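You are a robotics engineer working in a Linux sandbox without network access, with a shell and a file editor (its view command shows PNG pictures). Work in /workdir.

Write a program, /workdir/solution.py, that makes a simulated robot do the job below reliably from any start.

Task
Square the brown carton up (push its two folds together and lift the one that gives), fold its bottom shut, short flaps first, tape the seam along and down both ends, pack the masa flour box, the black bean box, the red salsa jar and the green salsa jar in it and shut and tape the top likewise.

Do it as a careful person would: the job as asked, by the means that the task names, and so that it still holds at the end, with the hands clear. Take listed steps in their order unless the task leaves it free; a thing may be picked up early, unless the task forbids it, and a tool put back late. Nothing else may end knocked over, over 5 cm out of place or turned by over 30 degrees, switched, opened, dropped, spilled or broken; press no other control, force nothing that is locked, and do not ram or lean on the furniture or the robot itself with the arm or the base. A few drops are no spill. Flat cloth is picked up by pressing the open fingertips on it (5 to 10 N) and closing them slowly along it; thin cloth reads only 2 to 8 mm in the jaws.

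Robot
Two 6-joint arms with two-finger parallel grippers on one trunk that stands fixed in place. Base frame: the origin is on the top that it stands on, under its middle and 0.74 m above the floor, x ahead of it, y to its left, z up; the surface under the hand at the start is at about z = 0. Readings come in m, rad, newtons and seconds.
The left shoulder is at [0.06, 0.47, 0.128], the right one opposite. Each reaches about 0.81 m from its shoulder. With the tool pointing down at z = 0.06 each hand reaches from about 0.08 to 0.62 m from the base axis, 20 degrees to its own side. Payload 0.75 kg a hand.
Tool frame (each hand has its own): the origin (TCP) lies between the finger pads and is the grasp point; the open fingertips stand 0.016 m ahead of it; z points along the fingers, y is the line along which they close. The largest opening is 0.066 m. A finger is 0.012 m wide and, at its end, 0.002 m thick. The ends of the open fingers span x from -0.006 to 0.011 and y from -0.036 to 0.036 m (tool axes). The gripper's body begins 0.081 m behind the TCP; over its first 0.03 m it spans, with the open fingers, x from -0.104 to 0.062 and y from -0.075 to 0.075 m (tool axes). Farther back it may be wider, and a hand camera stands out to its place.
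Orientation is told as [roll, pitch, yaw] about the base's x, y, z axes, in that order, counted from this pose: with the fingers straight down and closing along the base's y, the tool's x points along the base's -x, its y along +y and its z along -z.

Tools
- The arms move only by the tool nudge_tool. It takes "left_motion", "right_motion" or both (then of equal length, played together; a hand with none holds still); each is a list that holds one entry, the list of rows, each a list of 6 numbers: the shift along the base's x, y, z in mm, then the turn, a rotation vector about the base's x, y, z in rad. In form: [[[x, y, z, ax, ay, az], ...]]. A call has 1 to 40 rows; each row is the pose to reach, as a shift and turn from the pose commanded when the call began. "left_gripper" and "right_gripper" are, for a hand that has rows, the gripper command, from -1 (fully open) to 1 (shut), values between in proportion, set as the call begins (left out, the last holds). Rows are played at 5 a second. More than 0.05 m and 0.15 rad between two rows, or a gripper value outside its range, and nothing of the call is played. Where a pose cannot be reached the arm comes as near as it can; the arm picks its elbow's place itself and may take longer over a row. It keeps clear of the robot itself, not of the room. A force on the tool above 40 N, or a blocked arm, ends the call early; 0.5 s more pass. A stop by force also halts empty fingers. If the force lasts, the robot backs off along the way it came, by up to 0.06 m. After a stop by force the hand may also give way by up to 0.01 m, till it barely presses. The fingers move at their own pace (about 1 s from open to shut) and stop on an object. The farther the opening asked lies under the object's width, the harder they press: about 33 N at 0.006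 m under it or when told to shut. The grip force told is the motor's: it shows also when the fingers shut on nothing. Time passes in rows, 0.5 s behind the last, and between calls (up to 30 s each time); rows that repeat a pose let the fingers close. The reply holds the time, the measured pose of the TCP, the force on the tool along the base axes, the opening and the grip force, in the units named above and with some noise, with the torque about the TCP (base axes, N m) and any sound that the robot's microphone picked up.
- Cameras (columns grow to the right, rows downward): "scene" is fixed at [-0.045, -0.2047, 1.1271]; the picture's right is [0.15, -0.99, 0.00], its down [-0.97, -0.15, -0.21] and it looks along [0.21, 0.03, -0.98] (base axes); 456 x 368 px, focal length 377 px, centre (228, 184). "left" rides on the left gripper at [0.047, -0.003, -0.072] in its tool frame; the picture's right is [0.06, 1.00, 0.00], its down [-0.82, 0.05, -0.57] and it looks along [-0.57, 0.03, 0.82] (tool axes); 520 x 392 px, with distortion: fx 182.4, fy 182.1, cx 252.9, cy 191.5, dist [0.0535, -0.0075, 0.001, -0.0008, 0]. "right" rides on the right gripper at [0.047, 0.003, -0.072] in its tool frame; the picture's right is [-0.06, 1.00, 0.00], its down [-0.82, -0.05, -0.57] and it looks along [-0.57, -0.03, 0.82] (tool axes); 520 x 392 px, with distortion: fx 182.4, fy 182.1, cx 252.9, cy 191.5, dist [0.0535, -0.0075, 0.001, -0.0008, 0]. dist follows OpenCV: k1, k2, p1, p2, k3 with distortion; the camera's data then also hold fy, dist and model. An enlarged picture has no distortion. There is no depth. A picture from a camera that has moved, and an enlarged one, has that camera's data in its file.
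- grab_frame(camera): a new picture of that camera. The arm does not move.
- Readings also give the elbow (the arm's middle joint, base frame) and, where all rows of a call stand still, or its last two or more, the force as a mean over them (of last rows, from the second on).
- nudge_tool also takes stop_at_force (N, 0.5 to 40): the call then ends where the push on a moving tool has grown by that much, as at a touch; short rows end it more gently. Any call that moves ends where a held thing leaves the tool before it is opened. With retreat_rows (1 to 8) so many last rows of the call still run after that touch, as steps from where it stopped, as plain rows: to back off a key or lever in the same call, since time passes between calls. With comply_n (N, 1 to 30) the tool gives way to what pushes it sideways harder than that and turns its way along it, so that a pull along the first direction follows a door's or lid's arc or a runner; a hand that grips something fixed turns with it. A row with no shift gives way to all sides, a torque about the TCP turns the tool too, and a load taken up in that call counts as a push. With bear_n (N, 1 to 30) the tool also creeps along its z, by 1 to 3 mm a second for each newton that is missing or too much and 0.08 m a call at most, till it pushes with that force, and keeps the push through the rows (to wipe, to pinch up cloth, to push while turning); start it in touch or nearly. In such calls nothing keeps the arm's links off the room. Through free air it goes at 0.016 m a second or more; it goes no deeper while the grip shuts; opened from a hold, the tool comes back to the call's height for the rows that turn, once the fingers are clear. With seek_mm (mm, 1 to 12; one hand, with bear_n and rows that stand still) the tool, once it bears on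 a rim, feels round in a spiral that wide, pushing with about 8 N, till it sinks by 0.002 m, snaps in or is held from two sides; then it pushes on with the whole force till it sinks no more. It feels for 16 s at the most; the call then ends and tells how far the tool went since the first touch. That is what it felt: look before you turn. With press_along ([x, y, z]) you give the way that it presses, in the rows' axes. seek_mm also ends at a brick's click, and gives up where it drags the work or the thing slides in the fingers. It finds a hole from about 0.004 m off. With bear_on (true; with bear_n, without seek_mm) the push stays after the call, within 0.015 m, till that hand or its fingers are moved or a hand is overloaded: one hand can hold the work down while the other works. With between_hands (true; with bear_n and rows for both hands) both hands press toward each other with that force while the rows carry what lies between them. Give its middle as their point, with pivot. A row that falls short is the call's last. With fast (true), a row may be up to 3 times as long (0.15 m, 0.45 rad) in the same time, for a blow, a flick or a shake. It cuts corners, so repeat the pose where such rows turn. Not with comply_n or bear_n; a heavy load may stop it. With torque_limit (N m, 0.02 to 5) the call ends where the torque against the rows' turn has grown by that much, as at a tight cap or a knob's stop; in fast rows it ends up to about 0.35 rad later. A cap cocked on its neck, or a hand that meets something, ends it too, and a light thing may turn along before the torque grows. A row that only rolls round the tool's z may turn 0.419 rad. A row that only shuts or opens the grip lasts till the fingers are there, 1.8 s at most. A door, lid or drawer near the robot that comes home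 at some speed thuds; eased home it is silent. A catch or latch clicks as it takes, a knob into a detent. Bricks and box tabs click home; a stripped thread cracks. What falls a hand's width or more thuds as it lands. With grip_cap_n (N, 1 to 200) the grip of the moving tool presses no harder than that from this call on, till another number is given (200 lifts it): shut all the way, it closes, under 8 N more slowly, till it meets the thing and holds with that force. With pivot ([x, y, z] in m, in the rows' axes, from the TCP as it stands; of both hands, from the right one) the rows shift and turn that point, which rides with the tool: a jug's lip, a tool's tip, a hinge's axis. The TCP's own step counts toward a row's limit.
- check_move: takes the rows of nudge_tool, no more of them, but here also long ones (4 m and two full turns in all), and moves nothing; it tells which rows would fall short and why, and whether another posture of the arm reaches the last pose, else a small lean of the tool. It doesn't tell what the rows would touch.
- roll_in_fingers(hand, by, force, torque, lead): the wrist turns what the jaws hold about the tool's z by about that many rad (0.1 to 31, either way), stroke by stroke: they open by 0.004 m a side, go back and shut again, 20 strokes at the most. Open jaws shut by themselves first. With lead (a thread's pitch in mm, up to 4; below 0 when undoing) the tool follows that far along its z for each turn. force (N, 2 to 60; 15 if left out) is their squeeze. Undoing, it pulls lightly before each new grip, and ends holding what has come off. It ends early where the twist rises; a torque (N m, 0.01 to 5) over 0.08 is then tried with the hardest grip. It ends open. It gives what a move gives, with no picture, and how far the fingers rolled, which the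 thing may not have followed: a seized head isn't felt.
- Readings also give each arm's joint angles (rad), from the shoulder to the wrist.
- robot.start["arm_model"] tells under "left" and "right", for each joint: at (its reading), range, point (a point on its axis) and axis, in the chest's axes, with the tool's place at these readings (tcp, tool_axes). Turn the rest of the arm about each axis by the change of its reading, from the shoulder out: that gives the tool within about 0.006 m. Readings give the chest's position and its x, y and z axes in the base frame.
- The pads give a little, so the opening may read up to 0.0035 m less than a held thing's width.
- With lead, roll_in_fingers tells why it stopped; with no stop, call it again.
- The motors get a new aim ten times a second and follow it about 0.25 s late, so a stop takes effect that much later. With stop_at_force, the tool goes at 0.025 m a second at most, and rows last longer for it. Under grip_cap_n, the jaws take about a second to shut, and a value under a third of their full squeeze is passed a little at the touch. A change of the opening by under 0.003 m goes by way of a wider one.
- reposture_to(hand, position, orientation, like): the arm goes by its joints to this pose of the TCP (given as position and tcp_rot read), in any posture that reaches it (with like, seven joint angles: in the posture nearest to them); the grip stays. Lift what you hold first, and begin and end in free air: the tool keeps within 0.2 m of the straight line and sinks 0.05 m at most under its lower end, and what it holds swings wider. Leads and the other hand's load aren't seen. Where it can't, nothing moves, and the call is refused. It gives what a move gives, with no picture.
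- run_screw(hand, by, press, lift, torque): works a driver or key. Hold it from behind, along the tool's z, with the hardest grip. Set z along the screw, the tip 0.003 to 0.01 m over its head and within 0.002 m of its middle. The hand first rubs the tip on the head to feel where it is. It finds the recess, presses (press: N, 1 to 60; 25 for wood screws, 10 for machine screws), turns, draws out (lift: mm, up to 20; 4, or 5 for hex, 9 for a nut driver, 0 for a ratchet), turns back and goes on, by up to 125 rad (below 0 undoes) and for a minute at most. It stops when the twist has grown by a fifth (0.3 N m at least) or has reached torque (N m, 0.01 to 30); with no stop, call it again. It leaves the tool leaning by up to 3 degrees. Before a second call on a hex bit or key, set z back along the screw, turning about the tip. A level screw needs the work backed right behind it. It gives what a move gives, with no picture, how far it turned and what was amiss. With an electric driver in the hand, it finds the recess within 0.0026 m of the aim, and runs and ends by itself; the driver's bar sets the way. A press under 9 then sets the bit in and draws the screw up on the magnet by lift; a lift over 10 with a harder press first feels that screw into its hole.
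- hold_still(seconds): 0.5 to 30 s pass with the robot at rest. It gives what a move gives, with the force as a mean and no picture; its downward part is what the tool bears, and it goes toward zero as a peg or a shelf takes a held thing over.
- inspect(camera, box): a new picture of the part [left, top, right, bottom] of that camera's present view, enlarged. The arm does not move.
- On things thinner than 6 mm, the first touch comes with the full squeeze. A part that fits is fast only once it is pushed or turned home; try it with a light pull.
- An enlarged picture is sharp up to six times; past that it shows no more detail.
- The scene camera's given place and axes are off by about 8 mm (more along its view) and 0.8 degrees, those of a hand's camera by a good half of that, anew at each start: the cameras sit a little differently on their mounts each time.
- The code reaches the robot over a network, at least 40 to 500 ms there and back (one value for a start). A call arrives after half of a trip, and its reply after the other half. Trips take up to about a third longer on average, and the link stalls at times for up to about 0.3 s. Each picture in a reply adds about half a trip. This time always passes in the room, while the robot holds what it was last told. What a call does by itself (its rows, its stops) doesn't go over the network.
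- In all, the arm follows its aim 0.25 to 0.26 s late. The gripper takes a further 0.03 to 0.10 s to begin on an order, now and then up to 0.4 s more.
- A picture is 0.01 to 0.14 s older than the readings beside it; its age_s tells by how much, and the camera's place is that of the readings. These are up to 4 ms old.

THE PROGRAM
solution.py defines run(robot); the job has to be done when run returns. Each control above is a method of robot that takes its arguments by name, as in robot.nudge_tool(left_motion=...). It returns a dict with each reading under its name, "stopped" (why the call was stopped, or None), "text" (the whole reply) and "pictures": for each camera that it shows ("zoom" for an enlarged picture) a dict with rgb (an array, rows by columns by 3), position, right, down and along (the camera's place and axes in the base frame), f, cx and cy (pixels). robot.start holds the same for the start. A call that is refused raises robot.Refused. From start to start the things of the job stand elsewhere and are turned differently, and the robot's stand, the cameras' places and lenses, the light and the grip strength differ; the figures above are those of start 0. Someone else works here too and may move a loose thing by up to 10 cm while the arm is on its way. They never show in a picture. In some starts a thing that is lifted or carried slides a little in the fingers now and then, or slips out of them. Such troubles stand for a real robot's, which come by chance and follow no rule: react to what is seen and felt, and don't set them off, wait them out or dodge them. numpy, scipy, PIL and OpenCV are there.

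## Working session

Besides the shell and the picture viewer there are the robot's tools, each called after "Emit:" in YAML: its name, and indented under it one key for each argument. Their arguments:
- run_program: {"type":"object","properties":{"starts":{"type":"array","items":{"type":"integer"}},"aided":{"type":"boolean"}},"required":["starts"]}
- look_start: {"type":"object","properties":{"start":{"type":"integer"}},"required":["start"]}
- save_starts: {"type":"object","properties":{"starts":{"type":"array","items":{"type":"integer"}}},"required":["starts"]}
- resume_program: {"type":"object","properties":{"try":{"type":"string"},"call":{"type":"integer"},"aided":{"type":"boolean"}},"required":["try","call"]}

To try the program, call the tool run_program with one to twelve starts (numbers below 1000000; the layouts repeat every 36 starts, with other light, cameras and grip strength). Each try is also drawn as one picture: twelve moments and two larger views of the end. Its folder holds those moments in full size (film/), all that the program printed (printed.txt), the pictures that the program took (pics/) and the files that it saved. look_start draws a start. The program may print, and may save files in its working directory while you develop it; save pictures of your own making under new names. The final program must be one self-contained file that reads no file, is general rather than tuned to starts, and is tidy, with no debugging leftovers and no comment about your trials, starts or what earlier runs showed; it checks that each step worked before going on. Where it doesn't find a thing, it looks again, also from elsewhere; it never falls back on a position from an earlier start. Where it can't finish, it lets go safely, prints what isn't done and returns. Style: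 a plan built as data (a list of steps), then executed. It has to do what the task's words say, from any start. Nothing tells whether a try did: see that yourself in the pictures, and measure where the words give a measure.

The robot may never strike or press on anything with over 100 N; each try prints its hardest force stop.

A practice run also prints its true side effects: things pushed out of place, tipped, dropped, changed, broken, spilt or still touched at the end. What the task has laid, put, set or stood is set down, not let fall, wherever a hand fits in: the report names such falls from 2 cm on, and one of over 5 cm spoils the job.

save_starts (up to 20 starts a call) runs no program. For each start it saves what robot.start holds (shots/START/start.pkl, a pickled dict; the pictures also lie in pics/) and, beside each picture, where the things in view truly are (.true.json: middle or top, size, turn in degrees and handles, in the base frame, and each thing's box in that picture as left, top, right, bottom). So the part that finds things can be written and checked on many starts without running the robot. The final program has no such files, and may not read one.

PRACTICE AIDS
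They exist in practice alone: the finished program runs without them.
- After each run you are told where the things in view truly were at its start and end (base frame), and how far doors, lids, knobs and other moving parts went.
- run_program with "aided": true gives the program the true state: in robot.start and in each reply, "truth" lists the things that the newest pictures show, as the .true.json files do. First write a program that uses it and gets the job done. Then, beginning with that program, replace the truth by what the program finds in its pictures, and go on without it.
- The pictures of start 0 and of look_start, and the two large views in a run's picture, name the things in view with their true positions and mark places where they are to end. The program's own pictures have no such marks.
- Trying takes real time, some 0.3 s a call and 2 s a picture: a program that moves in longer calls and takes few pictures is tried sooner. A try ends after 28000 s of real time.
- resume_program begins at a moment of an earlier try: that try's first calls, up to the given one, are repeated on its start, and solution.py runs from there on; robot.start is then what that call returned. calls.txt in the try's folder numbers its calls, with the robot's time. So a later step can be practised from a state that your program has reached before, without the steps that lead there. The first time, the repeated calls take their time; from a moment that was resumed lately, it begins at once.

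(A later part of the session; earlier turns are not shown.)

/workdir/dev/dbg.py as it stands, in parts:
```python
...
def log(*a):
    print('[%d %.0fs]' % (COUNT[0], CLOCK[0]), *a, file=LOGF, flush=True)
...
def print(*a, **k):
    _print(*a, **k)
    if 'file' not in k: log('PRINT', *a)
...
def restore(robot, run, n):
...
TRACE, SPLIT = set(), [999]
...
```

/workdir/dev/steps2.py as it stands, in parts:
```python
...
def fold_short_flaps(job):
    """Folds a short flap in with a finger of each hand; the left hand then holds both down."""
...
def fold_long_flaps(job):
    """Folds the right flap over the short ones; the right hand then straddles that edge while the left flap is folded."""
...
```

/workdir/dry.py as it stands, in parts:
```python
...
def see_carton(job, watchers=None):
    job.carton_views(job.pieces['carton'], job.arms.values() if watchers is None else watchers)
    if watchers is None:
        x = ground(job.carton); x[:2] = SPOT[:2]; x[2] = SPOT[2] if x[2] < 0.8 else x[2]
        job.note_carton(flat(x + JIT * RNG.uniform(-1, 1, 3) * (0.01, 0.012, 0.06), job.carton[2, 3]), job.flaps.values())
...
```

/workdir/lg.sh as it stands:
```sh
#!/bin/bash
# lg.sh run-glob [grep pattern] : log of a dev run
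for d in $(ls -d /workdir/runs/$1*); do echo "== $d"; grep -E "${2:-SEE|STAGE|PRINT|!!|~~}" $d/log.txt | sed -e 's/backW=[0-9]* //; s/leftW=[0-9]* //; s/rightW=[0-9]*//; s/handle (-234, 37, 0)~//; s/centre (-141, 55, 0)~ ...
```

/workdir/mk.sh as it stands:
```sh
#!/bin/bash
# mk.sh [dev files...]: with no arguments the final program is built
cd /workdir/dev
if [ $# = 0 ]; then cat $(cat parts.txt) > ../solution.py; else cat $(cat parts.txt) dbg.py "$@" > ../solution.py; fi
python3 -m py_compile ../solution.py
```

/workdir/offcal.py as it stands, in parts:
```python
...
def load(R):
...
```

Emit:
resume_program:
  try: "072_start17"
  call: 217
  aided: true

```text
start 17: the program ran to its end; ended at 460 s after 53 calls; force stops 0; side effects: kit carton back bottom is still touched; kit carton front bottom is still touched; kit gun is still touched; picture: runs/076_start17/film.png
truly, at the start (base frame, m): masa flour box middle [0.302, -0.113, 0.038], turned 38.0 degrees; brown carton inside top [0.002, -0.195, 0.079], turned -90.0 degrees; black bean box middle [0.257, 0.129, 0.033], turned 61.0 degrees; red salsa jar middle [0.136, -0.005, 0.036], turned 74.0 degrees; green salsa jar middle [0.171, 0.116, 0.036], turned -176.0 degrees; red tape gun middle [0.265, -0.393, 0.029], turned -86.0 degrees; carton leaflet middle [0.481, -0.25, 0.133], turned -90.0 degrees; brown carton back top flap middle [0.136, -0.345, 0.011], turned to 0.0 degrees (shut 90.0, open 0.0)
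truly, at the end (base frame, m): brown carton middle [0.194, 0.084, 0.126], turned -155.0 degrees; masa flour box middle [0.42, 0.351, 0.038], turned 161.0 degrees; brown carton inside top [0.226, 0.014, 0.171], turned -155.0 degrees; black bean box middle [0.429, 0.545, 0.033], turned -168.0 degrees; red salsa jar middle [0.439, 0.449, 0.036], turned 148.0 degrees; green salsa jar middle [0.402, 0.64, 0.036], turned -84.0 degrees; brown carton right bottom flap middle [0.164, -0.014, 0.173], turned to 90.0 degrees (shut 90.0, open 0.0); brown carton back bottom flap middle [0.242, -0.021, 0.177], turned to 90.3 degrees (shut 90.0, open 0.0); brown carton front bottom flap middle [0.21, 0.049, 0.177], turned to 90.3 degrees (shut 90.0, open 0.0); red tape gun middle [0.405, 0.082, 0.3], turned 139.0 degrees; brown carton right wall middle [0.129, -0.03, 0.126], turned to 89.8 degrees (shut 90.0, open 0.0); brown carton back wall middle [0.258, -0.056, 0.126], turned to 90.2 degrees (shut 90.0, open 0.0); brown carton left bottom flap middle [0.288, 0.043, 0.173], turned to 90.0 degrees (shut 90.0, open 0.0); brown carton right top flap middle [0.129, -0.03, 0.041], turned to -0.0 degrees (shut 90.0, open 0.0); brown carton left wall middle [0.323, 0.059, 0.126], turned to 89.8 degrees (shut 90.0, open 0.0); brown carton left top flap middle [0.323, 0.059, 0.042], turned to 0.0 degrees (shut 90.0, open 0.0)
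truly, parts that move: brown carton back top flap turns from 90 (shut) to 0 (open) degrees: 0 at the start, 0 to 1.5 on the way, 1.5 at the end; brown carton right bottom flap turns from 90 (shut) to 0 (open) degrees: 90 at the start, 90 to 90 on the way, 90 at the end; brown carton back bottom flap turns from 90 (shut) to 0 (open) degrees: 90.3 at the start, 90.3 to 90.3 on the way, 90.3 at the end; brown carton front bottom flap turns from 90 (shut) to 0 (open) degrees: 90.3 at the start, 90.3 to 90.3 on the way, 90.3 at the end; brown carton right wall turns from 90 (shut) to 0 (open) degrees: 89.9 at the start, 89.8 to 89.9 on the way, 89.8 at the end; brown carton back wall turns from 90 (shut) to 0 (open) degrees: 90.1 at the start, 90.1 to 90.2 on the way, 90.2 at the end; brown carton left bottom flap turns from 90 (shut) to 0 (open) degrees: 90 at the start, 90 to 90 on the way, 90 at the end; brown carton right top flap turns from 90 (shut) to 0 (open) degrees: -0 at the start, -0 to -0 on the way, -0 at the end
```

```bash
cd /workdir && ./lg.sh 076 'EXP|SEE see_gun_grip|!!' 190 | head -50
```

```text
== /workdir/runs/076_start17
[226 418s] SEE see_gun_grip None [0.93] cpu 0.1 grip [-178.1,37.0,-10.9] alpha 90.0 twist 0.0 TRUE [-231.2,35.2,-0.8] [-138.1,53.2,-1.0]
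[228 425s] EXP squeeze 22.2 0.0217
[229 425s] SEE see_gun_grip None [0.98] cpu 0.2 grip [-183.3,37.0,-8.6] alpha 80.6 twist -0.1 TRUE [-236.9,33.9,-1.5] [-143.7,51.6,-2.5]
[232 430s] SEE see_gun_grip None [0.96] cpu 0.1 grip [-182.4,37.0,-8.7] alpha 80.7 twist -0.2 TRUE [-237.2,32.4,-0.8] [-143.7,49.8,-2.8]
[235 433s] SEE see_gun_grip None [0.97] cpu 0.1 grip [-183.5,37.0,-8.9] alpha 81.0 twist -3.2 TRUE [-235.8,33.1,-1.8] [-142.8,50.7,-3.8]
[235 433s] EXP 0.005 (-5,0.005,0) False roller [118.8,6.8,2.6] lean -2.2 gap 22.1 twist -3.2 [10.7,-6.9,1.9]
[237 434s] SEE see_gun_grip None [0.96] cpu 0.1 grip [-184.1,37.0,-9.0] alpha 81.0 twist -0.7 TRUE [-236.9,32.5,-1.1] [-143.5,50.6,-2.9]
[240 437s] SEE see_gun_grip None [0.97] cpu 0.2 grip [-183.9,37.0,-9.1] alpha 81.2 twist -3.5 TRUE [-235.7,33.3,-1.4] [-141.9,51.2,-2.9]
[240 437s] EXP 0.005 (-5,0.005,0.006) False roller [118.4,5.7,-4.2] lean -2.6 gap 22.2 twist -3.5 [10.2,-6.6,2.2]
[242 439s] SEE see_gun_grip None [0.96] cpu 0.1 grip [-184.8,37.0,-9.2] alpha 81.3 twist -0.7 TRUE [-236.5,33.0,-1.8] [-142.3,51.0,-3.0]
[242 439s] EXP (-15,0.005) the right arm cannot reach [0.415 0.087 0.306]
[243 439s] SEE see_gun_grip None [0.96] cpu 0.2 grip [-184.8,37.0,-9.2] alpha 81.3 twist -0.7 TRUE [-236.5,33.0,-1.8] [-143.3,50.9,-3.2]
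[243 439s] EXP (-15,0.01) the right arm cannot reach [0.415 0.087 0.307]
[244 439s] SEE see_gun_grip None [0.96] cpu 0.2 grip [-184.7,37.0,-9.2] alpha 81.3 twist -0.7 TRUE [-236.3,33.0,-1.8] [-143.1,50.9,-3.3]
[244 439s] EXP (-22,0.01) the right arm cannot reach [0.415 0.087 0.305]
[245 439s] SEE see_gun_grip None [0.96] cpu 0.1 grip [-184.7,37.0,-9.2] alpha 81.3 twist -0.6 TRUE [-236.3,32.9,-1.8] [-143.1,51.0,-3.2]
[248 443s] SEE see_gun_grip None [0.97] cpu 0.2 grip [-184.8,37.0,-9.3] alpha 81.6 twist -3.5 TRUE [-235.4,32.2,-1.7] [-141.5,50.8,-3.0]
[248 443s] EXP 0.023 (-5,0.005,0) False roller [119.2,6.1,21.0] lean -2.2 gap 22.3 twist -3.5 [11.2,-7.4,0.9]
[250 444s] SEE see_gun_grip None [0.95] cpu 0.2 grip [-187.0,37.0,-9.0] alpha 81.5 twist -0.5 TRUE [-236.8,32.0,-1.2] [-143.4,50.3,-3.0]
[253 447s] SEE see_gun_grip None [0.97] cpu 0.2 grip [-185.9,37.0,-9.3] alpha 81.5 twist -3.3 TRUE [-235.7,33.0,-1.7] [-141.8,51.2,-3.2]
[253 447s] EXP 0.023 (-5,0.005,0.006) False roller [118.1,7.8,17.9] lean -2.5 gap 22.4 twist -3.3 [9.1,-6.2,5.0]
[255 449s] SEE see_gun_grip None [0.96] cpu 0.1 grip [-185.5,37.0,-9.6] alpha 81.7 twist -0.9 TRUE [-233.9,32.4,-2.1] [-140.5,49.5,-3.0]
[255 449s] EXP (-15,0.005) the right arm cannot reach [0.407 0.082 0.329]
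[256 449s] SEE see_gun_grip None [0.96] cpu 0.2 grip [-185.4,37.0,-9.6] alpha 81.7 twist -0.9 TRUE [-233.8,32.4,-2.1] [-140.6,50.4,-2.6]
[256 449s] EXP (-15,0.01) the right arm cannot reach [0.407 0.082 0.33 ]
[257 449s] SEE see_gun_grip None [0.96] cpu 0.2 grip [-185.4,37.0,-9.6] alpha 81.7 twist -0.9 TRUE [-233.8,32.4,-2.1] [-140.6,50.4,-2.6]
[257 449s] EXP (-22,0.01) the right arm cannot reach [0.407 0.082 0.329]
[258 449s] SEE see_gun_grip None [0.96] cpu 0.2 grip [-185.4,37.0,-9.6] alpha 81.7 twist -0.9 TRUE [-233.8,32.4,-2.1] [-140.6,50.4,-2.6]
[261 453s] SEE see_gun_grip None [0.98] cpu 0.1 grip [-186.8,37.0,-9.4] alpha 81.7 twist -4.0 TRUE [-235.4,32.0,-1.9] [-141.4,49.9,-2.9]
[261 453s] EXP 0.04 (-5,0.005,0) False roller [118.6,8.5,37.2] lean -2.3 gap 22.3 twist -4.0 [10.6,-6.6,0.8]
[263 454s] SEE see_gun_grip None [0.96] cpu 0.1 grip [-186.7,37.0,-9.6] alpha 81.9 twist -0.9 TRUE [-233.9,31.9,-1.2] [-140.5,49.8,-3.3]
[266 457s] SEE see_gun_grip None [0.97] cpu 0.1 grip [-187.2,37.0,-9.7] alpha 81.6 twist -4.4 TRUE [-233.9,32.5,-1.8] [-140.9,50.4,-3.3]
[266 457s] EXP 0.04 (-5,0.005,0.006) False roller [119.4,8.3,30.7] lean -2.3 gap 22.4 twist -4.4 [10.0,-6.6,2.0]
[268 459s] SEE see_gun_grip None [0.96] cpu 0.2 grip [-187.9,37.0,-9.8] alpha 81.7 twist -0.7 TRUE [-233.4,31.8,-1.3] [-140.8,49.6,-3.9]
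[268 459s] EXP (-15,0.005) the right arm cannot reach [0.407 0.082 0.347]
[269 459s] SEE see_gun_grip None [0.97] cpu 0.1 grip [-187.8,37.0,-9.9] alpha 81.7 twist -0.7 TRUE [-234.3,31.7,-1.5] [-140.6,49.6,-4.0]
[269 459s] EXP (-15,0.01) the right arm cannot reach [0.407 0.082 0.348]
[270 459s] SEE see_gun_grip None [0.96] cpu 0.2 grip [-187.8,37.0,-9.9] alpha 81.7 twist -0.7 TRUE [-234.3,31.7,-1.5] [-140.6,49.6,-4.0]
[270 459s] EXP (-22,0.01) the right arm cannot reach [0.407 0.082 0.347]
```

```bash
cd /workdir && ./lg.sh 075 'EXP' 150 | head -20; ./lg.sh 074 'EXP' 150 | head -12; grep -n "dab" runs/069_start0/log.txt | head -8 | cut -c1-220;  grep -n "dab" runs/072_start17/log.txt | head -6 | cut -c1-220
```

```text
== /workdir/runs/075_start17
[226 423s] EXP squeeze 22.1
[233 430s] EXP 0.005 (-10,0.005,0.06) False roller [120.2,3.6,3.0] lean -7.1 gap 22.3 22.0 [11.8,-6.2,1.7]
[238 434s] EXP 0.005 (-10,0.005,0.25) False roller [120.4,2.9,2.0] lean -7.2 gap 22.4 22.1 [11.9,-5.7,-0.2]
[243 437s] EXP 0.005 (-10,0.012,0.25) False roller [120.7,3.9,-0.1] lean -4.2 gap 23.3 21.9 [10.0,-5.2,1.4]
[248 441s] EXP 0.005 (-10,0.02,0.06) True roller [120.8,2.7,-4.2] lean -2.2 gap 23.5 21.8 [12.6,-5.5,-1.1]
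[253 446s] EXP 0.023 (-10,0.005,0.06) False roller [120.9,2.9,19.6] lean -7.2 gap 22.5 22.2 [12.4,-5.8,0.5]
[258 450s] EXP 0.023 (-10,0.02,0.06) False roller [121.1,4.2,13.4] lean -2.5 gap 23.3 22.0 [13.2,-4.8,-2.8]
[263 454s] EXP 0.023 (-10,0.012,0.25) False roller [121.1,3.9,16.1] lean -4.3 gap 22.8 21.8 [9.6,-4.2,-2.0]
[268 458s] EXP 0.023 (-10,0.005,0.25) False roller [121.8,0.8,20.8] lean -6.5 gap 22.3 22.0 [10.9,-6.3,1.8]
[273 462s] EXP 0.04 (-10,0.005,0.06) False roller [121.3,1.2,36.9] lean -7.2 gap 22.3 21.9 [12.6,-5.6,-0.5]
[278 465s] EXP 0.04 (-10,0.005,0.25) False roller [121.7,4.2,36.5] lean -6.9 gap 22.3 21.5 [11.4,-4.7,-0.7]
[281 467s] EXP (-10,0.012) the right arm cannot reach [0.39 0.085 0.344]
[283 468s] EXP (-10,0.02) the right arm cannot reach [0.385 0.088 0.345]
== /workdir/runs/074_start17
[232 430s] EXP 0.005 (-5,0,0) False roller [119.4,6.7,3.6] lean -1.9 yaw -0.4 gap 22.2
[236 433s] EXP 0.005 (-5,5,0) False roller [119.9,5.3,2.4] lean -2.6 yaw -5.6 gap 22.9
[240 437s] EXP 0.005 (-5,-5,0) False roller [117.8,7.5,4.3] lean -1.7 yaw 4.1 gap 22.6
[244 441s] EXP 0.005 (-10,0,0) False roller [119.6,5.2,4.0] lean -7.4 yaw -0.6 gap 22.5
[248 444s] EXP 0.005 (-5,0,-0.012) False roller [118.2,-5.7,2.9] lean -2.8 yaw -0.3 gap 22.6
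[250 446s] EXP (-10,5,-0.006) the right arm cannot reach [0.413 0.083 0.301]
[253 448s] EXP 0.005 (-10,-5,-0.006) False roller [119.0,2.7,1.7] lean -6.2 yaw 4.1 gap 22.4
[257 452s] EXP 0.023 (-5,0,0) False roller [119.3,6.5,21.9] lean -2.7 yaw -0.7 gap 22.1
[261 456s] EXP 0.023 (-10,-5,-0.006) False roller [118.9,1.9,21.5] lean -6.3 yaw 4.2 gap 22.5
[263 457s] EXP (-10,5,-0.006) the right arm cannot reach [0.414 0.083 0.323]
[266 459s] EXP 0.023 (-5,0,-0.012) False roller [118.8,-6.1,22.8] lean -2.7 yaw -0.7 gap 22.4
13:[236 496s]     lay/dab/move R [0.403, 0.074, 0.299] err [-0.2, -0.2, -2.0] F [-14.9, -13.6, -6.4] gap 22.0 !! ['heard: rip']
14:[237 499s]     lay/dab/move R [0.404, 0.074, 0.317] err [1.4, -0.6, -1.9] F [-2.2, -2.5, -3.5] gap 22.1 !! ['heard: rip']
15:[238 502s]     lay/dab/move R [0.404, 0.073, 0.335] err [1.4, -0.9, -0.8] F [-16.8, -13.6, -8.3] gap 22.1 !! ['heard: rip']
18:[241 508s]     lay/dab/move R [0.336, 0.074, 0.382] err [0.1, -0.4, 4.3] F [0.0, -1.2, -9.5] gap 22.0 !! ['heard: rip']
19:[242 510s]     lay/dab/move R [0.326, 0.069, 0.379] err [-0.5, -0.4, 3.1] F [0.4, 0.8, -9.0] gap 22.0 !! ['heard: rip']
20:[243 512s]     lay/dab/move R [0.317, 0.064, 0.378] err [-0.1, -1.1, 2.6] F [1.1, 1.4, -8.5] gap 22.0 !! ['heard: rip']
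21:[244 514s]     lay/dab/move R [0.307, 0.059, 0.377] err [-0.3, -1.4, 3.2] F [0.1, 0.6, -9.0] gap 22.0 !! ['heard: rip']
22:[245 516s]     lay/dab/move R [0.297, 0.054, 0.373] err [0.2, -0.9, 1.6] F [0.6, 0.1, -10.1] gap 22.0 !! ['heard: rip']
210:[234 435s]     lay/dab/move R [0.399, 0.074, 0.298] err [1.5, -0.1, -1.9] F [-13.6, -12.5, -7.1] gap 21.9
212:[236 438s]     lay/dab/move R [0.399, 0.073, 0.303] err [1.3, -0.3, -3.1] F [-13.8, -11.8, -7.7] gap 21.9
214:[238 441s]     lay/dab/move R [0.403, 0.067, 0.299] err [1.5, -0.3, -0.7] F [-14.3, -11.3, -7.0] gap 21.8
216:[240 444s]     lay/dab/move R [0.396, 0.08, 0.302] err [0.9, -0.3, -3.4] F [-14.1, -12.2, -6.1] gap 21.8
218:[242 447s]     lay/dab/move R [0.4, 0.074, 0.323] err [1.2, -0.1, -2.3] F [-14.4, -12.9, -6.4] gap 21.8
220:[244 450s]     lay/dab/move R [0.401, 0.073, 0.327] err [1.7, -0.1, -2.8] F [-14.0, -11.6, -7.4] gap 21.8
```

```bash
cd /workdir && python3 -c "
import pickle
d=pickle.load(open('shots/17/start.pkl','rb')); print([k for k in d])
"; for r in 072_start9 072_start12 072_start6 072_start17; do ls runs/$r | tr '\n' ' ' | cut -c1-200; echo; done; grep -n -i "grip\b\|grasp" runs/072_start12/calls.txt | head -3 | cut -c1-300; sed -n 60,62p runs/072_start12/calls.txt | cut -c1-300
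```

```text
['stopped', 'text', 'clock', 'left_position', 'left_tcp_rot', 'left_wrist_force', 'left_wrist_torque', 'left_finger_gap', 'left_grasp_force', 'left_joint angles', 'left_elbow', 'right_position', 'right_tcp_rot', 'right_wrist_force', 'right_wrist_torque', 'right_finger_gap', 'right_grasp_force', 'right_joint angles', 'right_elbow', 'chest position', 'chest axes', 'pictures', 'arm_model']
calls.txt ck0.pkl ck388.pkl ck40.pkl ck403.pkl ck424.pkl ck49.pkl ck99.pkl film film.png log.txt pics printed.txt solution.py 

calls.txt ck0.pkl ck120.pkl ck159.pkl ck173.pkl ck192.pkl ck225.pkl ck40.pkl ck49.pkl film film.png log.txt pics printed.txt solution.py 

calls.txt ck0.pkl ck40.pkl ck49.pkl film film.png log.txt pics printed.txt solution.py 

calls.txt ck0.pkl ck109.pkl ck152.pkl ck166.pkl ck184.pkl ck217.pkl ck40.pkl ck49.pkl film film.png log.txt pics printed.txt solution.py 

60 100.0 s inspect
61 104.7 s nudge_tool
62 104.8 s inspect
```

```bash
cd /workdir && sed -n '/press_seam/,$p' runs/075_start17/log.txt | cut -c1-175 | sed -e 's/TRUE.*//' | tail -16; grep -E "see_gun_grip" runs/069_start0/log.txt | cut -c1-100 | head -12
```

```text
[310 517s]     _run_code/press_seam/travel L [0.275, 0.043, 0.266] err [0.9, 1.2, -0.3] F [2.1, -1.4, 2.8] gap 66.2
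[311 518s]     _run_code/press_seam/settle L [0.274, 0.042, 0.264] err [0.3, 0.5, -1.9] F [-4.2, 8.7, -5.3] gap 66.2
[312 518s]     _run_code/press_seam/settle L [0.275, 0.042, 0.269] err [0.9, -0.4, 3.1] F [2.1, -2.7, -1.6] gap 66.2
[313 521s]     _run_code/press_seam/move L [0.276, 0.037, 0.193] err [1.0, -2.3, 17.0] F [-3.9, 8.5, 8.2] gap 65.7
[314 521s] SEE see_gun_grip None [0.92] cpu 0.1 grip [-188.4, 37.0, -6.8] alpha 87.8 twist -0.3 
[315 525s]     _run_code/guide/move R [-0.047, -0.107, 0.254] err [1.1, -2.6, -1.1] F [0.9, -0.8, 0.7] gap 21.8
[316 527s]     lay/dab/move R [-0.046, -0.107, 0.248] err [1.0, -2.5, -2.4] F [1.4, 8.6, -5.6] gap 23.5
[317 527s] SEE see_gun_grip None [0.96] cpu 0.2 grip [-188.1, 37.0, -7.2] alpha 88.6 twist 8.1 
[318 530s]     lay/dab/move R [-0.046, -0.107, 0.245] err [1.2, -3.0, -1.7] F [0.1, 7.7, -6.4] gap 26.0 !! ['heard: rip']
[319 532s]     lay/dab/move R [-0.047, -0.106, 0.232] err [0.7, -2.5, -1.7] F [0.5, 8.6, -7.5] gap 26.0
[320 532s] SEE see_gun_grip None [0.97] cpu 0.1 grip [-186.2, 37.0, -8.0] alpha 89.1 twist 15.4 
[321 534s]     lay/dab/move R [-0.044, -0.104, 0.228] err [1.5, -2.0, -1.4] F [1.7, 7.6, -6.6] gap 26.5 !! ['heard: rip']
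[322 536s]     lay/dab/move R [-0.045, -0.104, 0.214] err [1.2, -2.4, -1.1] F [0.9, 8.3, -6.8] gap 27.0
[230 479s] SEE see_gun_grip None [0.91] cpu 0.1 grip [-175.8, 37.0, -4.9] alpha 90.0 twist 0.0 TRUE 
[233 488s] SEE see_gun_grip None [0.95] cpu 0.1 grip [-175.3, 37.0, -4.7] alpha 88.7 twist -0.3 TRUE
[239 502s] SEE see_gun_grip None [0.96] cpu 0.1 grip [-176.0, 37.0, -4.5] alpha 88.8 twist -1.3 TRUE
[248 521s] SEE see_gun_grip None [0.96] cpu 0.1 grip [-174.9, 37.0, -4.8] alpha 90.6 twist -0.1 TRUE
[259 550s] SEE see_gun_grip None [0.94] cpu 0.1 grip [-174.6, 37.0, -5.0] alpha 91.6 twist 0.3 TRUE 
[264 562s] SEE see_gun_grip None [0.95] cpu 0.1 grip [-174.0, 37.0, -5.0] alpha 92.4 twist 2.9 TRUE 
[266 566s] SEE see_gun_grip None [0.96] cpu 0.1 grip [-173.9, 37.0, -5.1] alpha 92.7 twist 4.1 TRUE 
[268 573s] SEE see_gun_grip None [0.95] cpu 0.1 grip [-173.5, 37.0, -5.4] alpha 93.0 twist 4.4 TRUE 
[276 588s] SEE see_gun_grip None [0.96] cpu 0.2 grip [-173.7, 37.0, -5.1] alpha 92.2 twist 2.1 TRUE 
[443 980s] SEE see_gun_grip None [0.92] cpu 0.1 grip [-174.0, 37.0, -4.7] alpha 90.0 twist 0.0 TRUE 
[446 988s] SEE see_gun_grip None [0.96] cpu 0.2 grip [-173.3, 37.0, -4.3] alpha 89.3 twist 0.3 TRUE 
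[452 1003s] SEE see_gun_grip None [0.97] cpu 0.1 grip [-174.5, 37.0, -4.7] alpha 85.9 twist -0.6 TRU
```

```bash
cd /workdir && ./lg.sh 072_start9 'STAGE|PRINT|!!|find_blank|see_carton|find_tube' 170 | sed -e 's/cpu [0-9.]* //' | awk 'NR<16 || NR>40'
```

```text
== /workdir/runs/072_start9
[0 0s] STAGE 0 calibrate the arms and cameras cpu 0
[40 75s] STAGE 1 find the things cpu 13
[49 96s] SEE find_blank True [0.99] [0.061,-0.367,-0.244] TRUE [0.066,-0.362,-0.252]
[49 96s] STAGE 2 clear the table cpu 15
[99 190s] STAGE 3 square the carton up cpu 17
[100 190s] SEE find_blank True [0.95] [0.063,-0.366,-0.239] TRUE [0.066,-0.362,-0.252]
[109 210s] SEE find_blank True [0.97] [0.073,-0.331,-0.222] TRUE [0.076,-0.329,-0.243]
[117 229s] SEE find_blank True [0.98] [0.148,-0.159,-0.242] TRUE [0.151,-0.156,-0.252]
[129 252s] SEE find_blank True [0.98] [0.215,-0.013,-0.481] TRUE [0.218,-0.012,-0.499]
[142 278s] SEE find_blank True [0.97] [0.23,0.061,-0.29] TRUE [0.231,0.062,-0.306]
[155 303s] SEE find_blank True [0.98] [0.229,0.064,-0.284] TRUE [0.231,0.065,-0.303]
[168 328s] SEE find_blank True [0.97] [0.229,0.063,-0.267] TRUE [0.23,0.064,-0.284]
[176 347s] PRINT Could not square the carton up: the flat carton did not slide into place.
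[191 367s] SEE find_blank True [0.97] [0.228,0.063,-0.255] TRUE [0.229,0.064,-0.274]
[469 947s] PRINT Could not shut the bottom: a flap stands open.
[484 975s] SEE see_carton None [0.97] [212.9,83.4] 27.4 flaps [85,88,27,-2] TRUE [214.5,85.5,127.0,26.9] backB=24 leftB=78 rightB=88 
[489 988s] PRINT Could not shut the bottom: a finger came down on a short flap.
[499 1006s] PRINT Not done: shut the bottom 499
```

```bash
cd /workdir && ./lg.sh 072_start9 'STAGE|PRINT|!!|find_blank|see_carton|find_tube' 170 | sed -e 's/cpu [0-9.]* //' | awk 'NR>=22 && NR<=41'; awk '/STAGE 6/,/PRINT/' runs/072_start9/log.txt | grep -v SEE | cut -c1-190 | sed -e 's/, /,/g' | tail -12; cat mont.py | head -30
```

```text
[277 534s] PRINT Could not square the carton up: the flat carton did not slide into place.
[292 554s] SEE find_blank True [0.97] [0.226,0.063,-0.208] TRUE [0.227,0.064,-0.221]
[305 578s] SEE find_blank True [0.97] [0.225,0.062,-0.197] TRUE [0.227,0.062,-0.221]
[318 603s] SEE find_blank True [0.97] [0.224,0.062,-0.195] TRUE [0.227,0.062,-0.211]
[331 627s] SEE find_blank True [0.97] [0.225,0.062,-0.192] TRUE [0.227,0.062,-0.211]
[344 652s] SEE find_blank True [0.97] [0.225,0.062,-0.19] TRUE [0.226,0.062,-0.201]
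[357 676s] SEE find_blank True [0.97] [0.223,0.06,-0.166] TRUE [0.224,0.06,-0.182]
[370 700s] SEE find_blank True [0.97] [0.222,0.061,-0.148] TRUE [0.225,0.061,-0.17]
[385 729s] SEE find_tube True [0.96] [ 0.237 0.118 -0.182 1.768] 
[388 740s] STAGE 4 stand the carton on its top cpu 41
[393 747s] SEE find_tube True [0.96] [ 0.229 0.114 -0.152 1.37 ] 
[403 777s] STAGE 5 crease the short bottom flaps cpu 42
[405 788s] carton_views/watch/travel R [-0.004,-0.377,0.49] err [-225.3,-233.6,-100.3] F [0.8,2.3,-3.9] gap 66.2 !! ["right hand out of reach,approached as far as the arm
[412 796s] SEE see_carton None [0.97] [227.1,13.3] 80.9 flaps [2,3,3,2] TRUE [230.5,15.0,127.0,79.5] 
[424 834s] STAGE 6 shut the bottom cpu 45
[431 849s] SEE see_carton None [0.97] [231.0,8.9] 23.1 flaps [50,52,0,0] TRUE [233.0,9.5,127.0,22.2] leftB=50 rightB=50 
[439 880s] PRINT Could not shut the bottom: the right flap is not shut.
[454 905s] SEE see_carton None [0.97] [231.7,26.4] 26.9 flaps [87,86,33,-3] TRUE [234.0,30.0,127.0,26.1] backB=29 frontT=2 leftB=84 rightB=84 
[469 947s] SEE see_carton None [0.96] [212.2,82.6] 27.4 flaps [87,88,28,-3] TRUE [214.5,85.5,127.0,26.9] backB=24 leftB=78 rightB=88 
[469 947s] PRINT Could not shut the bottom: a flap stands open.
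[427 842s]     carton_views/watch/travel R [0.175,-0.145,0.32] err [1.5,0.9,-1.4] F [-3.3,-3.6,-6.2] gap 65.9
[428 849s]     carton_views/watch/travel L [0.173,0.174,0.319] err [-0.3,-0.8,-1.3] F [2.8,-4.3,2.8] gap 65.5
[432 854s]     fold_short_flaps/travel_both/travel R [0.119,-0.076,0.29] err [-0.9,-1.0,0.2] F [-0.8,-9.5,-6.8] gap 65.9
[433 857s]     fold_short_flaps/travel_both/travel L [0.281,0.037,0.287] err [0.3,0.2,-0.6] F [-5.4,8.9,-4.3] gap 65.5
[434 859s]     dev_run/fold_short_flaps/move_both L [0.282,0.036,0.248] err [2.2,-0.6,0.6] F [6.6,-14.7,6.6] gap 65.5 R [0.123,-0.075,0.239] err [-0.1,-0.6,1.5] F [1.1,11.2,4.3] 
[435 865s]     dev_run/fold_short_flaps/move_both L [0.229,0.026,0.185] err [2.7,1.5,9.5] F [4.5,-6.3,8.3] gap 66.1 R [0.148,-0.063,0.18] err [-0.9,0.3,2.1] F [-1.1,0.3,5.7] gap 
[436 867s]     dev_run/fold_short_flaps/move R [0.123,-0.074,0.265] err [-1.7,-0.5,-0.2] F [0.8,-0.9,-4.2] gap 65.9
[437 868s]     dev_run/fold_short_flaps/move L [0.229,0.025,0.17] err [2.3,0.2,10.4] F [3.5,-4.7,10.0] gap 65.8
[438 876s]     dev_run/fold_long_flaps/travel R [0.295,-0.118,0.238] err [-1.4,0.5,0.7] F [6.3,3.8,-0.2] gap 65.9
[438 876s]    ~~ dev_run/fold_long_flaps/move right {'arm': -12}
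[439 880s]     dev_run/fold_long_flaps/move R [0.276,-0.028,0.207] err [21.3,-2.4,34.9] F [8.0,-6.3,23.8] gap 65.8
[439 880s] PRINT Could not shut the bottom: the right flap is not shut.
#!/usr/bin/env python3
"""mont.py run pattern cols width [first:last:step] -> tmp/m.png"""
import sys, glob, cv2, numpy as np, os
run = sorted(glob.glob(f'/workdir/runs/{sys.argv[1]}*'))[-1] if sys.argv[1]!='last' else sorted(glob.glob('/workdir/runs/*'))[-1]
fs=[]
for pat in sys.argv[2].split(','):
    fs += glob.glob(f'{run}/pics/*{pat}*.png') if not pat.startswith('/') else glob.glob(f'{run}{pat}')
fs=sorted(set(fs), key=lambda f:(int(''.join(c for c in os.path.basename(f).split('_')[0] if c.isdigit()) or 0),f))
cols, w = int(sys.argv[3]), int(sys.argv[4])
if len(sys.argv) > 5:
    a=sys.argv[5]
    if ':' in a: fs = fs[slice(*[int(x) if x else None for x in a.split(':')])]
    elif '-' in a:
        lo,hi=map(int,a.split('-')); fs=[f for f in fs if lo<=int(os.path.basename(f).split('_')[0])<=hi]
    else: fs=[f for f in fs if int(os.path.basename(f).split('_')[0]) in map(int,a.split(','))]
h = int(w * 0.78)
ims = []
for f in fs:
    im = cv2.resize(cv2.imread(f), (w, h), interpolation=cv2.INTER_AREA)
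    cv2.putText(im, os.path.basename(f)[:-4], (3, 14), 0, 0.5, (0, 0, 255), 1)
    ims.append(im)
while len(ims) % cols: ims.append(np.zeros((h, w, 3), np.uint8))
cv2.imwrite('/workdir/tmp/m.png', np.vstack([np.hstack(ims[i:i + cols]) for i in range(0, len(ims), cols)]))
print(run, len(fs))
```

```bash
cd /workdir && cat > dev/go.py <<'EOF'


def run(robot):
    job, _ = restore(robot, '072_start9', 424)
    TRACE.update({'fold_short_flaps', 'fold_long_flaps'}); SPLIT[0] = 4
    try:
        job.see_carton()
        fold_short_flaps(job)
        fold_long_flaps(job)
    except Trouble as e:
        log('EXP', e)
EOF
./mk.sh go.py
```

```text
(no output)
```

Emit:
resume_program:
  try: "072_start9"
  call: 424
  aided: true

```text
start 9: the program ran to its end; ended at 840 s after 7 calls; force stops 0; side effects: none; picture: runs/077_start9/film.png
truly, at the start (base frame, m): brown carton middle [0.085, -0.29, 0.002], turned -105.0 degrees; masa flour box middle [0.312, -0.094, 0.038], turned 106.0 degrees; brown carton inside top [0.042, -0.279, 0.079], turned -105.0 degrees; black bean box middle [0.226, -0.063, 0.033], turned 106.0 degrees; red salsa jar middle [0.272, 0.205, 0.036], turned -78.0 degrees; green salsa jar middle [0.127, 0.03, 0.036], turned -82.0 degrees; red tape gun middle [0.293, -0.318, 0.029], turned -87.0 degrees; brown carton back top flap middle [0.133, -0.458, 0.011], turned to 0.0 degrees (shut 90.0, open 0.0); carton leaflet middle [0.525, -0.193, 0.133], turned -99.0 degrees; brown carton front top flap middle [0.171, -0.313, 0.002], turned to 0.0 degrees (shut 90.0, open 0.0); brown carton left top flap middle [0.175, -0.283, 0.008], turned to 0.0 degrees (shut 90.0, open 0.0); brown carton back wall middle [0.047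, -0.435, 0.011], turned to 178.0 degrees (shut 90.0, open 0.0)
truly, at the end (base frame, m): masa flour box middle [0.446, 0.451, 0.038], turned 178.0 degrees; brown carton inside top [0.299, 0.21, 0.079], turned -129.0 degrees; black bean box middle [0.423, 0.352, 0.033], turned 162.0 degrees; red salsa jar middle [0.406, 0.643, 0.036], turned -1.0 degrees; green salsa jar middle [0.438, 0.547, 0.036], turned 13.0 degrees; brown carton back bottom flap middle [0.17, 0.121, 0.011], turned to 0.0 degrees (shut 90.0, open 0.0); brown carton right bottom flap middle [0.154, 0.096, 0.004], turned to 0.0 degrees (shut 90.0, open 0.0); brown carton back wall middle [0.239, 0.066, 0.011], turned to 178.0 degrees (shut 90.0, open 0.0); brown carton front bottom flap middle [0.264, 0.238, 0.002], turned to -0.1 degrees (shut 90.0, open 0.0); brown carton left bottom flap middle [0.286, 0.259, 0.008], turned to 0.4 degrees (shut 90.0, open 0.0); brown carton right wall middle [0.22, 0.042, 0.004], turned to 2.0 degrees (shut 90.0, open 0.0); brown carton left wall middle [0.352, 0.206, 0.008], turned to 2.0 degrees (shut 90.0, open 0.0); brown carton right top flap middle [0.286, -0.011, 0.004], turned to 0.1 degrees (shut 90.0, open 0.0); brown carton back top flap middle [0.308, 0.01, 0.011], turned to 0.0 degrees (shut 90.0, open 0.0); red tape gun middle [0.303, -0.316, 0.029], turned -97.0 degrees; brown carton front top flap middle [0.402, 0.126, 0.002], turned to 0.1 degrees (shut 90.0, open 0.0)
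truly, parts that move: brown carton back top flap turns from 90 (shut) to 0 (open) degrees: 0 at the start, 0 to 0 on the way, 0 at the end; brown carton front top flap turns from 90 (shut) to 0 (open) degrees: 0 at the start, 0 to 0.1 on the way, 0.1 at the end; brown carton left top flap turns from 90 (shut) to 0 (open) degrees: 0 at the start, 0 to 0.1 on the way, 0.1 at the end; brown carton back wall turns from 90 (shut) to 0 (open) degrees: 178 at the start, 178 to 178 on the way, 178 at the end; brown carton left wall turns from 90 (shut) to 0 (open) degrees: 2 at the start, 2 to 2 on the way, 2 at the end; brown carton back bottom flap turns from 90 (shut) to 0 (open) degrees: 0 at the start, 0 to 0 on the way, 0 at the end; brown carton front bottom flap turns from 90 (shut) to 0 (open) degrees: 0 at the start, -0.2 to 0.1 on the way, -0.1 at the end; brown carton left bottom flap turns from 90 (shut) to 0 (open) degrees: 0 at the start, 0 to 0.7 on the way, 0.4 at the end
```

```bash
cd /workdir && ls runs/072_start9/film | tr '\n' ' '; ls runs/072_start9/pics | tail -22 | tr '\n' ' '; sed -n '/\[43[1-9] /p' runs/069_start0/log.txt >/dev/null; grep -E "fold_short|fold_long" runs/072_start17/log.txt | cut -c1-200 | sed -e 's/, /,/g; s/dev_run\///' | head -8
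```

```text
00_0s.png 01_44s.png 02_82s.png 03_125s.png 04_176s.png 05_252s.png 06_316s.png 07_436s.png 08_603s.png 09_747s.png 10_876s.png 11_1006s.png 482_zoom.json 482_zoom.png 483_zoom.json 483_zoom.png 505_zoom.json 505_zoom.png 506_zoom.json 506_zoom.png 507_zoom.json 507_zoom.png 521_zoom.json 521_zoom.png 522_zoom.json 522_zoom.png 523_zoom.json 523_zoom.png 536_zoom.json 536_zoom.png 537_zoom.json 537_zoom.png 538_zoom.json 538_zoom.png [192 349s]     fold_short_flaps/travel_both/travel R [0.134,-0.07,0.274] err [-0.7,0.4,0.1] F [-2.0,-8.5,-5.0] gap 65.6
[193 352s]     fold_short_flaps/travel_both/travel L [0.249,0.036,0.278] err [0.4,-0.4,-0.9] F [-6.0,13.0,-7.3] gap 65.6
[194 354s]     fold_short_flaps/move_both L [0.249,0.036,0.24] err [0.4,-0.3,1.0] F [5.2,-14.1,5.8] gap 65.6 R [0.136,-0.07,0.22] err [-0.7,-0.2,-0.0] F [0.7,9.9,3.1] gap 65.6
[195 359s]     fold_short_flaps/move_both L [0.227,0.027,0.184] err [1.3,1.2,8.4] F [4.2,-8.3,8.1] gap 65.8 R [0.149,-0.064,0.181] err [-0.8,0.2,2.4] F [-1.7,-0.5,6.8] gap 65.4
[196 360s]     fold_short_flaps/move R [0.125,-0.074,0.266] err [-0.7,0.5,0.8] F [1.2,0.6,-3.3] gap 65.7
[197 361s]     fold_short_flaps/move L [0.227,0.027,0.171] err [1.8,0.7,11.1] F [2.6,-4.2,10.2] gap 65.8
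[198 368s]     fold_long_flaps/travel R [0.297,-0.115,0.239] err [-0.8,-0.1,0.4] F [5.5,4.2,-0.4] gap 65.7
[198 368s]    ~~ fold_long_flaps/move right {'arm': -12}
```

```bash
cd /workdir && grep -E "fold_long" runs/072_start17/log.txt | cut -c1-200 | sed -e 's/, /,/g; s/dev_run\///' | sed -n 3,4p; grep -E "fold_long" runs/069_start0/log.txt | cut -c1-200 | sed -e 's/, /,/g; s/dev_run\///' | head -4; grep "SEE see_carton" runs/072_start17/log.txt | head -3 | cut -c1-170; python3 -c "
import cv2
a=cv2.imread('runs/072_start9/film/10_876s.png'); print(a.shape); cv2.imwrite('tmp/m.png', a)"
```

```text
[199 372s]     fold_long_flaps/move R [0.257,-0.02,0.19] err [2.3,3.8,17.9] F [2.7,2.6,13.7] gap 65.7
[199 372s]    ~~ fold_long_flaps/move left {'arm': -12}
[395 865s]     fold_long_flaps/travel R [0.313,-0.134,0.13] err [-0.4,0.8,0.2] F [0.7,1.3,3.2] gap 65.8
[395 865s]    ~~ fold_long_flaps/move right {'arm': -12}
[396 870s]     fold_long_flaps/move R [0.286,-0.049,0.17] err [25.8,-29.6,71.1] F [2.8,2.7,-0.9] gap 65.8 !! ['stopped in row 20 (right hand): the force on the tool passed its limit at 4
[417 917s]     fold_long_flaps/travel R [0.272,-0.123,0.159] err [-1.4,0.2,-0.3] F [0.9,0.9,3.4] gap 65.6
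[173 301s] SEE see_carton None [0.97] cpu 2.1 [225.1, 15.9] 80.1 flaps [2, 1, 3, 0] TRUE [222.5, 16.0, 127.0, 80.0] backW=91 leftW=89 rightW=89
[191 345s] SEE see_carton None [0.97] cpu 1.8 [230.3, 10.2] 24.2 flaps [51, 52, 2, 1] TRUE [228.5, 11.0, 127.0, 23.8] backW=89 leftB=49 leftW=91 rightB=48 rightW=91
[212 399s] SEE see_carton None [0.97] cpu 1.7 [228.2, 13.3] 25.1 flaps [86, 87, 54, 47] TRUE [227.0, 14.5, 127.0, 24.6] backB=50 backW=90 frontB=45 leftB=87 leftW=90 righ
(400, 640, 3)
```

View /workdir/tmp/m.png

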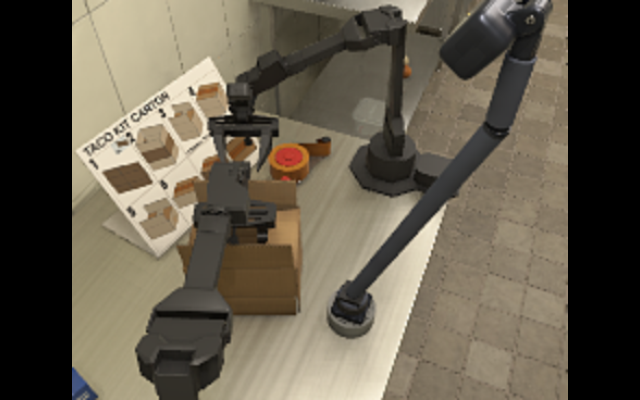

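```bash
cd /workdir && cat offcal.py ed.py; cat dry.py | head -120
```

```text
import sys; sys.path.insert(0, '/workdir')
from off import *
class FakeRobot:
    class Refused(Exception): pass
def load(R):
    d = glob.glob('/workdir/runs/%s*' % R)[0]
    n = int(os.path.basename(sorted(glob.glob(d + '/ck[34]?.pkl'))[0])[2:-4]); old, _ = restore(None, R, n)
    job, _ = restore(None, R, 0)
    ns = sorted(int(os.path.basename(f).split('_')[0]) for f in glob.glob(d + '/pics/*_zoom.png'))
    scenes, shots = [], []
    for k in ns:
        p = pic(R, k); told = Camera(p).told
        if told[2, 3] > 0.9:
            v = View(p, job.tints['scene']); v.T = job.scene.T; scenes.append(v)
            if len(scenes) == 2: break
            continue
        c = min((np.linalg.norm((told @ inv(job.mounts[s]))[:3, 3] - w[0]) + (s == 'left') * (len(shots) < 4) + (s == 'right') * (len(shots) > 7), s) for s in SIDES for w in VIEWS[s])
        side = c[1]; q = ik(side, told @ inv(job.mounts[side]))
        v = View(p, job.tints[side]); v.n = k; shots.append((job.arms[side], q, v))
    return job, scenes, shots
if __name__ == '__main__':
    for R in sys.argv[1:]:
        job, scenes, shots = load(R)
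        sheet = sheet_pose(vec(0.54, -0.28, 0.13), unit(vec(-2, 0, 1)))
        for n in (3, 7):
            f = locate_sheet(scenes[0], [v for _, _, v in shots[:n]], sheet); sheet = sheet if f is None else f
        print(R, sheet[:3, 3], sheet[:3, 2])
        ls = least_squares; keep = []
        def spy_ls(*a, **k):
            keep.append(ls(*a, **k)); return keep[-1]
        import off; off.least_squares = spy_ls
        marks, seen = track_sheet(scenes[1], [v for _, _, v in shots], sheet)
        try: adjust(job, scenes[1], shots, sheet)
        except Trouble as e: print(e)
        off.least_squares = ls
        i = 0
        for (a, q, v), s in zip(shots, seen):
            if not s: print('  ', a.side, v.n, None); continue
            r = keep[-1].fun[i:i + 2 * len(s[0])] * np.sqrt(len(s[0])) / 4; i += 2 * len(s[0])
            print('  ', a.side, v.n, len(s[0]), 'rms px %.2f' % np.sqrt(np.mean(r ** 2)))
        print([np.degrees(a.offset).round(1) for a in job.arms.values()], [mm(a.lens[:3, 3]) for a in job.arms.values()])
def sub(f, a, b):
    s = open('/workdir/dev/'+f).read()
    assert s.count(a) == 1, (f, s.count(a), a)
    open('/workdir/dev/'+f,'w').write(s.replace(a, b))
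def between(f, a, b, new):
    s = open('/workdir/dev/'+f).read()
    i = s.index(a); j = s.index(b, i) if b else len(s)
    open('/workdir/dev/'+f,'w').write(s[:i] + new + s[j:])
#!/usr/bin/env python3
"""dry.py [layouts...]: kinematic dry run with ideal motion and true perception; reports reach and clearance."""
import sys, os, pickle, numpy as np, json, glob, traceback, collections, re
os.makedirs('/workdir/tmp/dry', exist_ok=True); os.chdir('/workdir/tmp/dry')
src = ''.join(open('/workdir/dev/' + f).read() for f in open('/workdir/dev/parts.txt').read().split() + ['dbg.py'])
src = src.replace("raise Trouble('the short flaps are not shut')", 'pass')
open('/workdir/tmp/dry_src', 'w').write(src)
exec(compile(src, '/workdir/tmp/dry_src', 'exec'))
def start_truth(i):
    out = {}
    for f in glob.glob(f'/workdir/shots/{i}/pics/*.true.json'):
        for t in json.load(open(f))['things']: out[t['name'].replace('brown carton ', '')] = t
    return out
EV, SEEN = [], {}
def log(*a):
    if '~~' in a[0] or a[0] == 'PRINT': EV.append((STAGE[0],) + a)
STAGE = [0]
def call(self, name, **args):
    COUNT[0] += 1
    for a in self.arms.values():
        a.raw = a.goal - a.offset; a.told = fk(a.side, a.raw)
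    CLOCK[0] += 0.9 + 0.2 * len((args.get('left_motion') or args.get('right_motion') or [[0] * 5])[0])
    return {'text': 'rip snap', 'stopped': None}
Rig.call = call
Rig.look = lambda *a: None
Arm.pressing = lambda self, T, *a: T
check_held = check_gun = lambda *a: None
JIT = float(os.environ.get('JIT', 0))
def find_goods(job, views):
    for n in GOODS:
        if n not in job.places: job.note_good(n, vec(*T0[n]['centre'][:2], rad(T0[n]['yaw'])))
    return True
def find_gun(job, views):
    g = T0['red tape gun']; R = rz(rad(g['yaw']))
    job.note_gun(pose(vec(*g['centre'][:2], 0.03) + R @ vec(0.141, -0.055, 0), R)); return True
def find_blank(job, views):
    if job.blank is None:
        k = [k for k in ('back wall', 'back top flap', 'back bottom flap') if k in T0][0]; w = T0[k]
        ax = -np.array(w['axis']) if k == 'back wall' else np.cross(w['axis'], Z) * (1 if 'top' in k else -1)
        x = vec(*(np.array(w['centre']) + 0.075 * np.cross(Z, ax) + ax * {'back wall': 0, 'back top flap': -0.089}.get(k, 0.089))[:2], bearing(ax))
    else: x = job.blank + JIT * RNG.uniform(-1, 1, 3) * (0.01, 0.015, 0.1)
    job.blank = x; job.note('carton', flat(x), blank_shape(x), flat(x), (0.126, 0.181, 0.011, 0)); return True
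def find_tube(job, views, guess):
    job.note_tube(guess + (JIT * RNG.uniform(-1, 1, 4) * (0.015, 0.03, 0.1, 0) if guess is job.tube else 0)); return True
def see_carton(job, watchers=None):
    job.carton_views(job.pieces['carton'], job.arms.values() if watchers is None else watchers)
    if watchers is None:
        x = ground(job.carton); x[:2] = SPOT[:2]; x[2] = SPOT[2] if x[2] < 0.8 else x[2]
        job.note_carton(flat(x + JIT * RNG.uniform(-1, 1, 3) * (0.01, 0.012, 0.06), job.carton[2, 3]), job.flaps.values())
def see_packed(job, n, foot): job.packed.append(n); return True
Job.find_goods, Job.find_gun, Job.find_blank, Job.find_tube, Job.see_carton, Job.see_packed = find_goods, find_gun, find_blank, find_tube, see_carton, see_packed
Job.still_there = Job.see_good = Job.see_gun = lambda *a: True
def sgg(job, known=None):
    job.gun_grip = gun_grip_at(JIT * RNG.uniform(-1, 1, 4) * (0.005, 0.003, 0.04, 0.02)); job.right.load = np.c_[at(inv(job.gun_grip), GUN_BALLS[:, :3]), GUN_BALLS[:, 3]]
Job.see_gun_grip = sgg
if 'SPOT' in os.environ: SPOT[:] = eval(os.environ['SPOT']); SPOT[2] = rad(SPOT[2])
def leaflet(job):
    t = T0['carton leaflet']; n = rz(rad(t['yaw'])) @ vec(0, -np.cos(0.6), np.sin(0.6))
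    sheet = sheet_pose(np.array(t['centre']), n) @ pose((0, 0, 0.03))
    job.boxes['leaflet'] = (sheet, vec(0.215, 0.16, 0.03, 0))
def locate_sheet(*a): return None
class Stop(Exception): pass
def adjust(*a): raise Stop
class Robot:
    class Refused(Exception): pass
for i in [int(a) for a in sys.argv[1:]] or range(18):
    T0 = start_truth(i); RNG = np.random.default_rng(i + int(os.environ.get('SEED', 0)))
    robot = Robot(); robot.start = pickle.load(open('/workdir/shots/%d/start.pkl' % i, 'rb'))
    job = Job(robot); del EV[:]; COUNT[0] = CLOCK[0] = 0; times = []
    for k, (what, steps) in enumerate(PLAN):
        STAGE[0] = k; times.append(round(CLOCK[0]))
        try:
            for step, *args in steps:
                (Job.see_carton if step.__name__ == 'wrapped' else step)(job, *args)
        except Stop: leaflet(job)
        except Trouble as e:
            EV.append((k, 'TROUBLE', str(e), [(f.name, f.line[:60]) for f in traceback.extract_tb(e.__traceback__)[1:3]])); break
    worst = {}
    for e in EV:
        if '~~' in e[1]:
            for n, w in e[4].items():
                if n in GOODS and e[2].split('/')[-2] in ('pick', 'carry') or n == 'table' and w > -30 and e[0] < 4 or n in ('gun', 'handle') and ('take_gun' in e[2] or 'put_gun' in e[2]): continue
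                key = (e[0], e[2].split('/')[-2] + '/' + e[2].split('/')[-1][:4], e[3][0], n); worst[key] = (max if n == 'JUMP' else min)(worst.get(key, w), w)
    print(i, 'calls', COUNT[0], 'time', round(CLOCK[0]), ' '.join('%d:%s:%s:%s=%s' % (*k, v) for k, v in worst.items() if SEEN.get(k) != v), *[e for e in EV if e[1] == 'TROUBLE'])
    SEEN.update(worst)
print(times)
```

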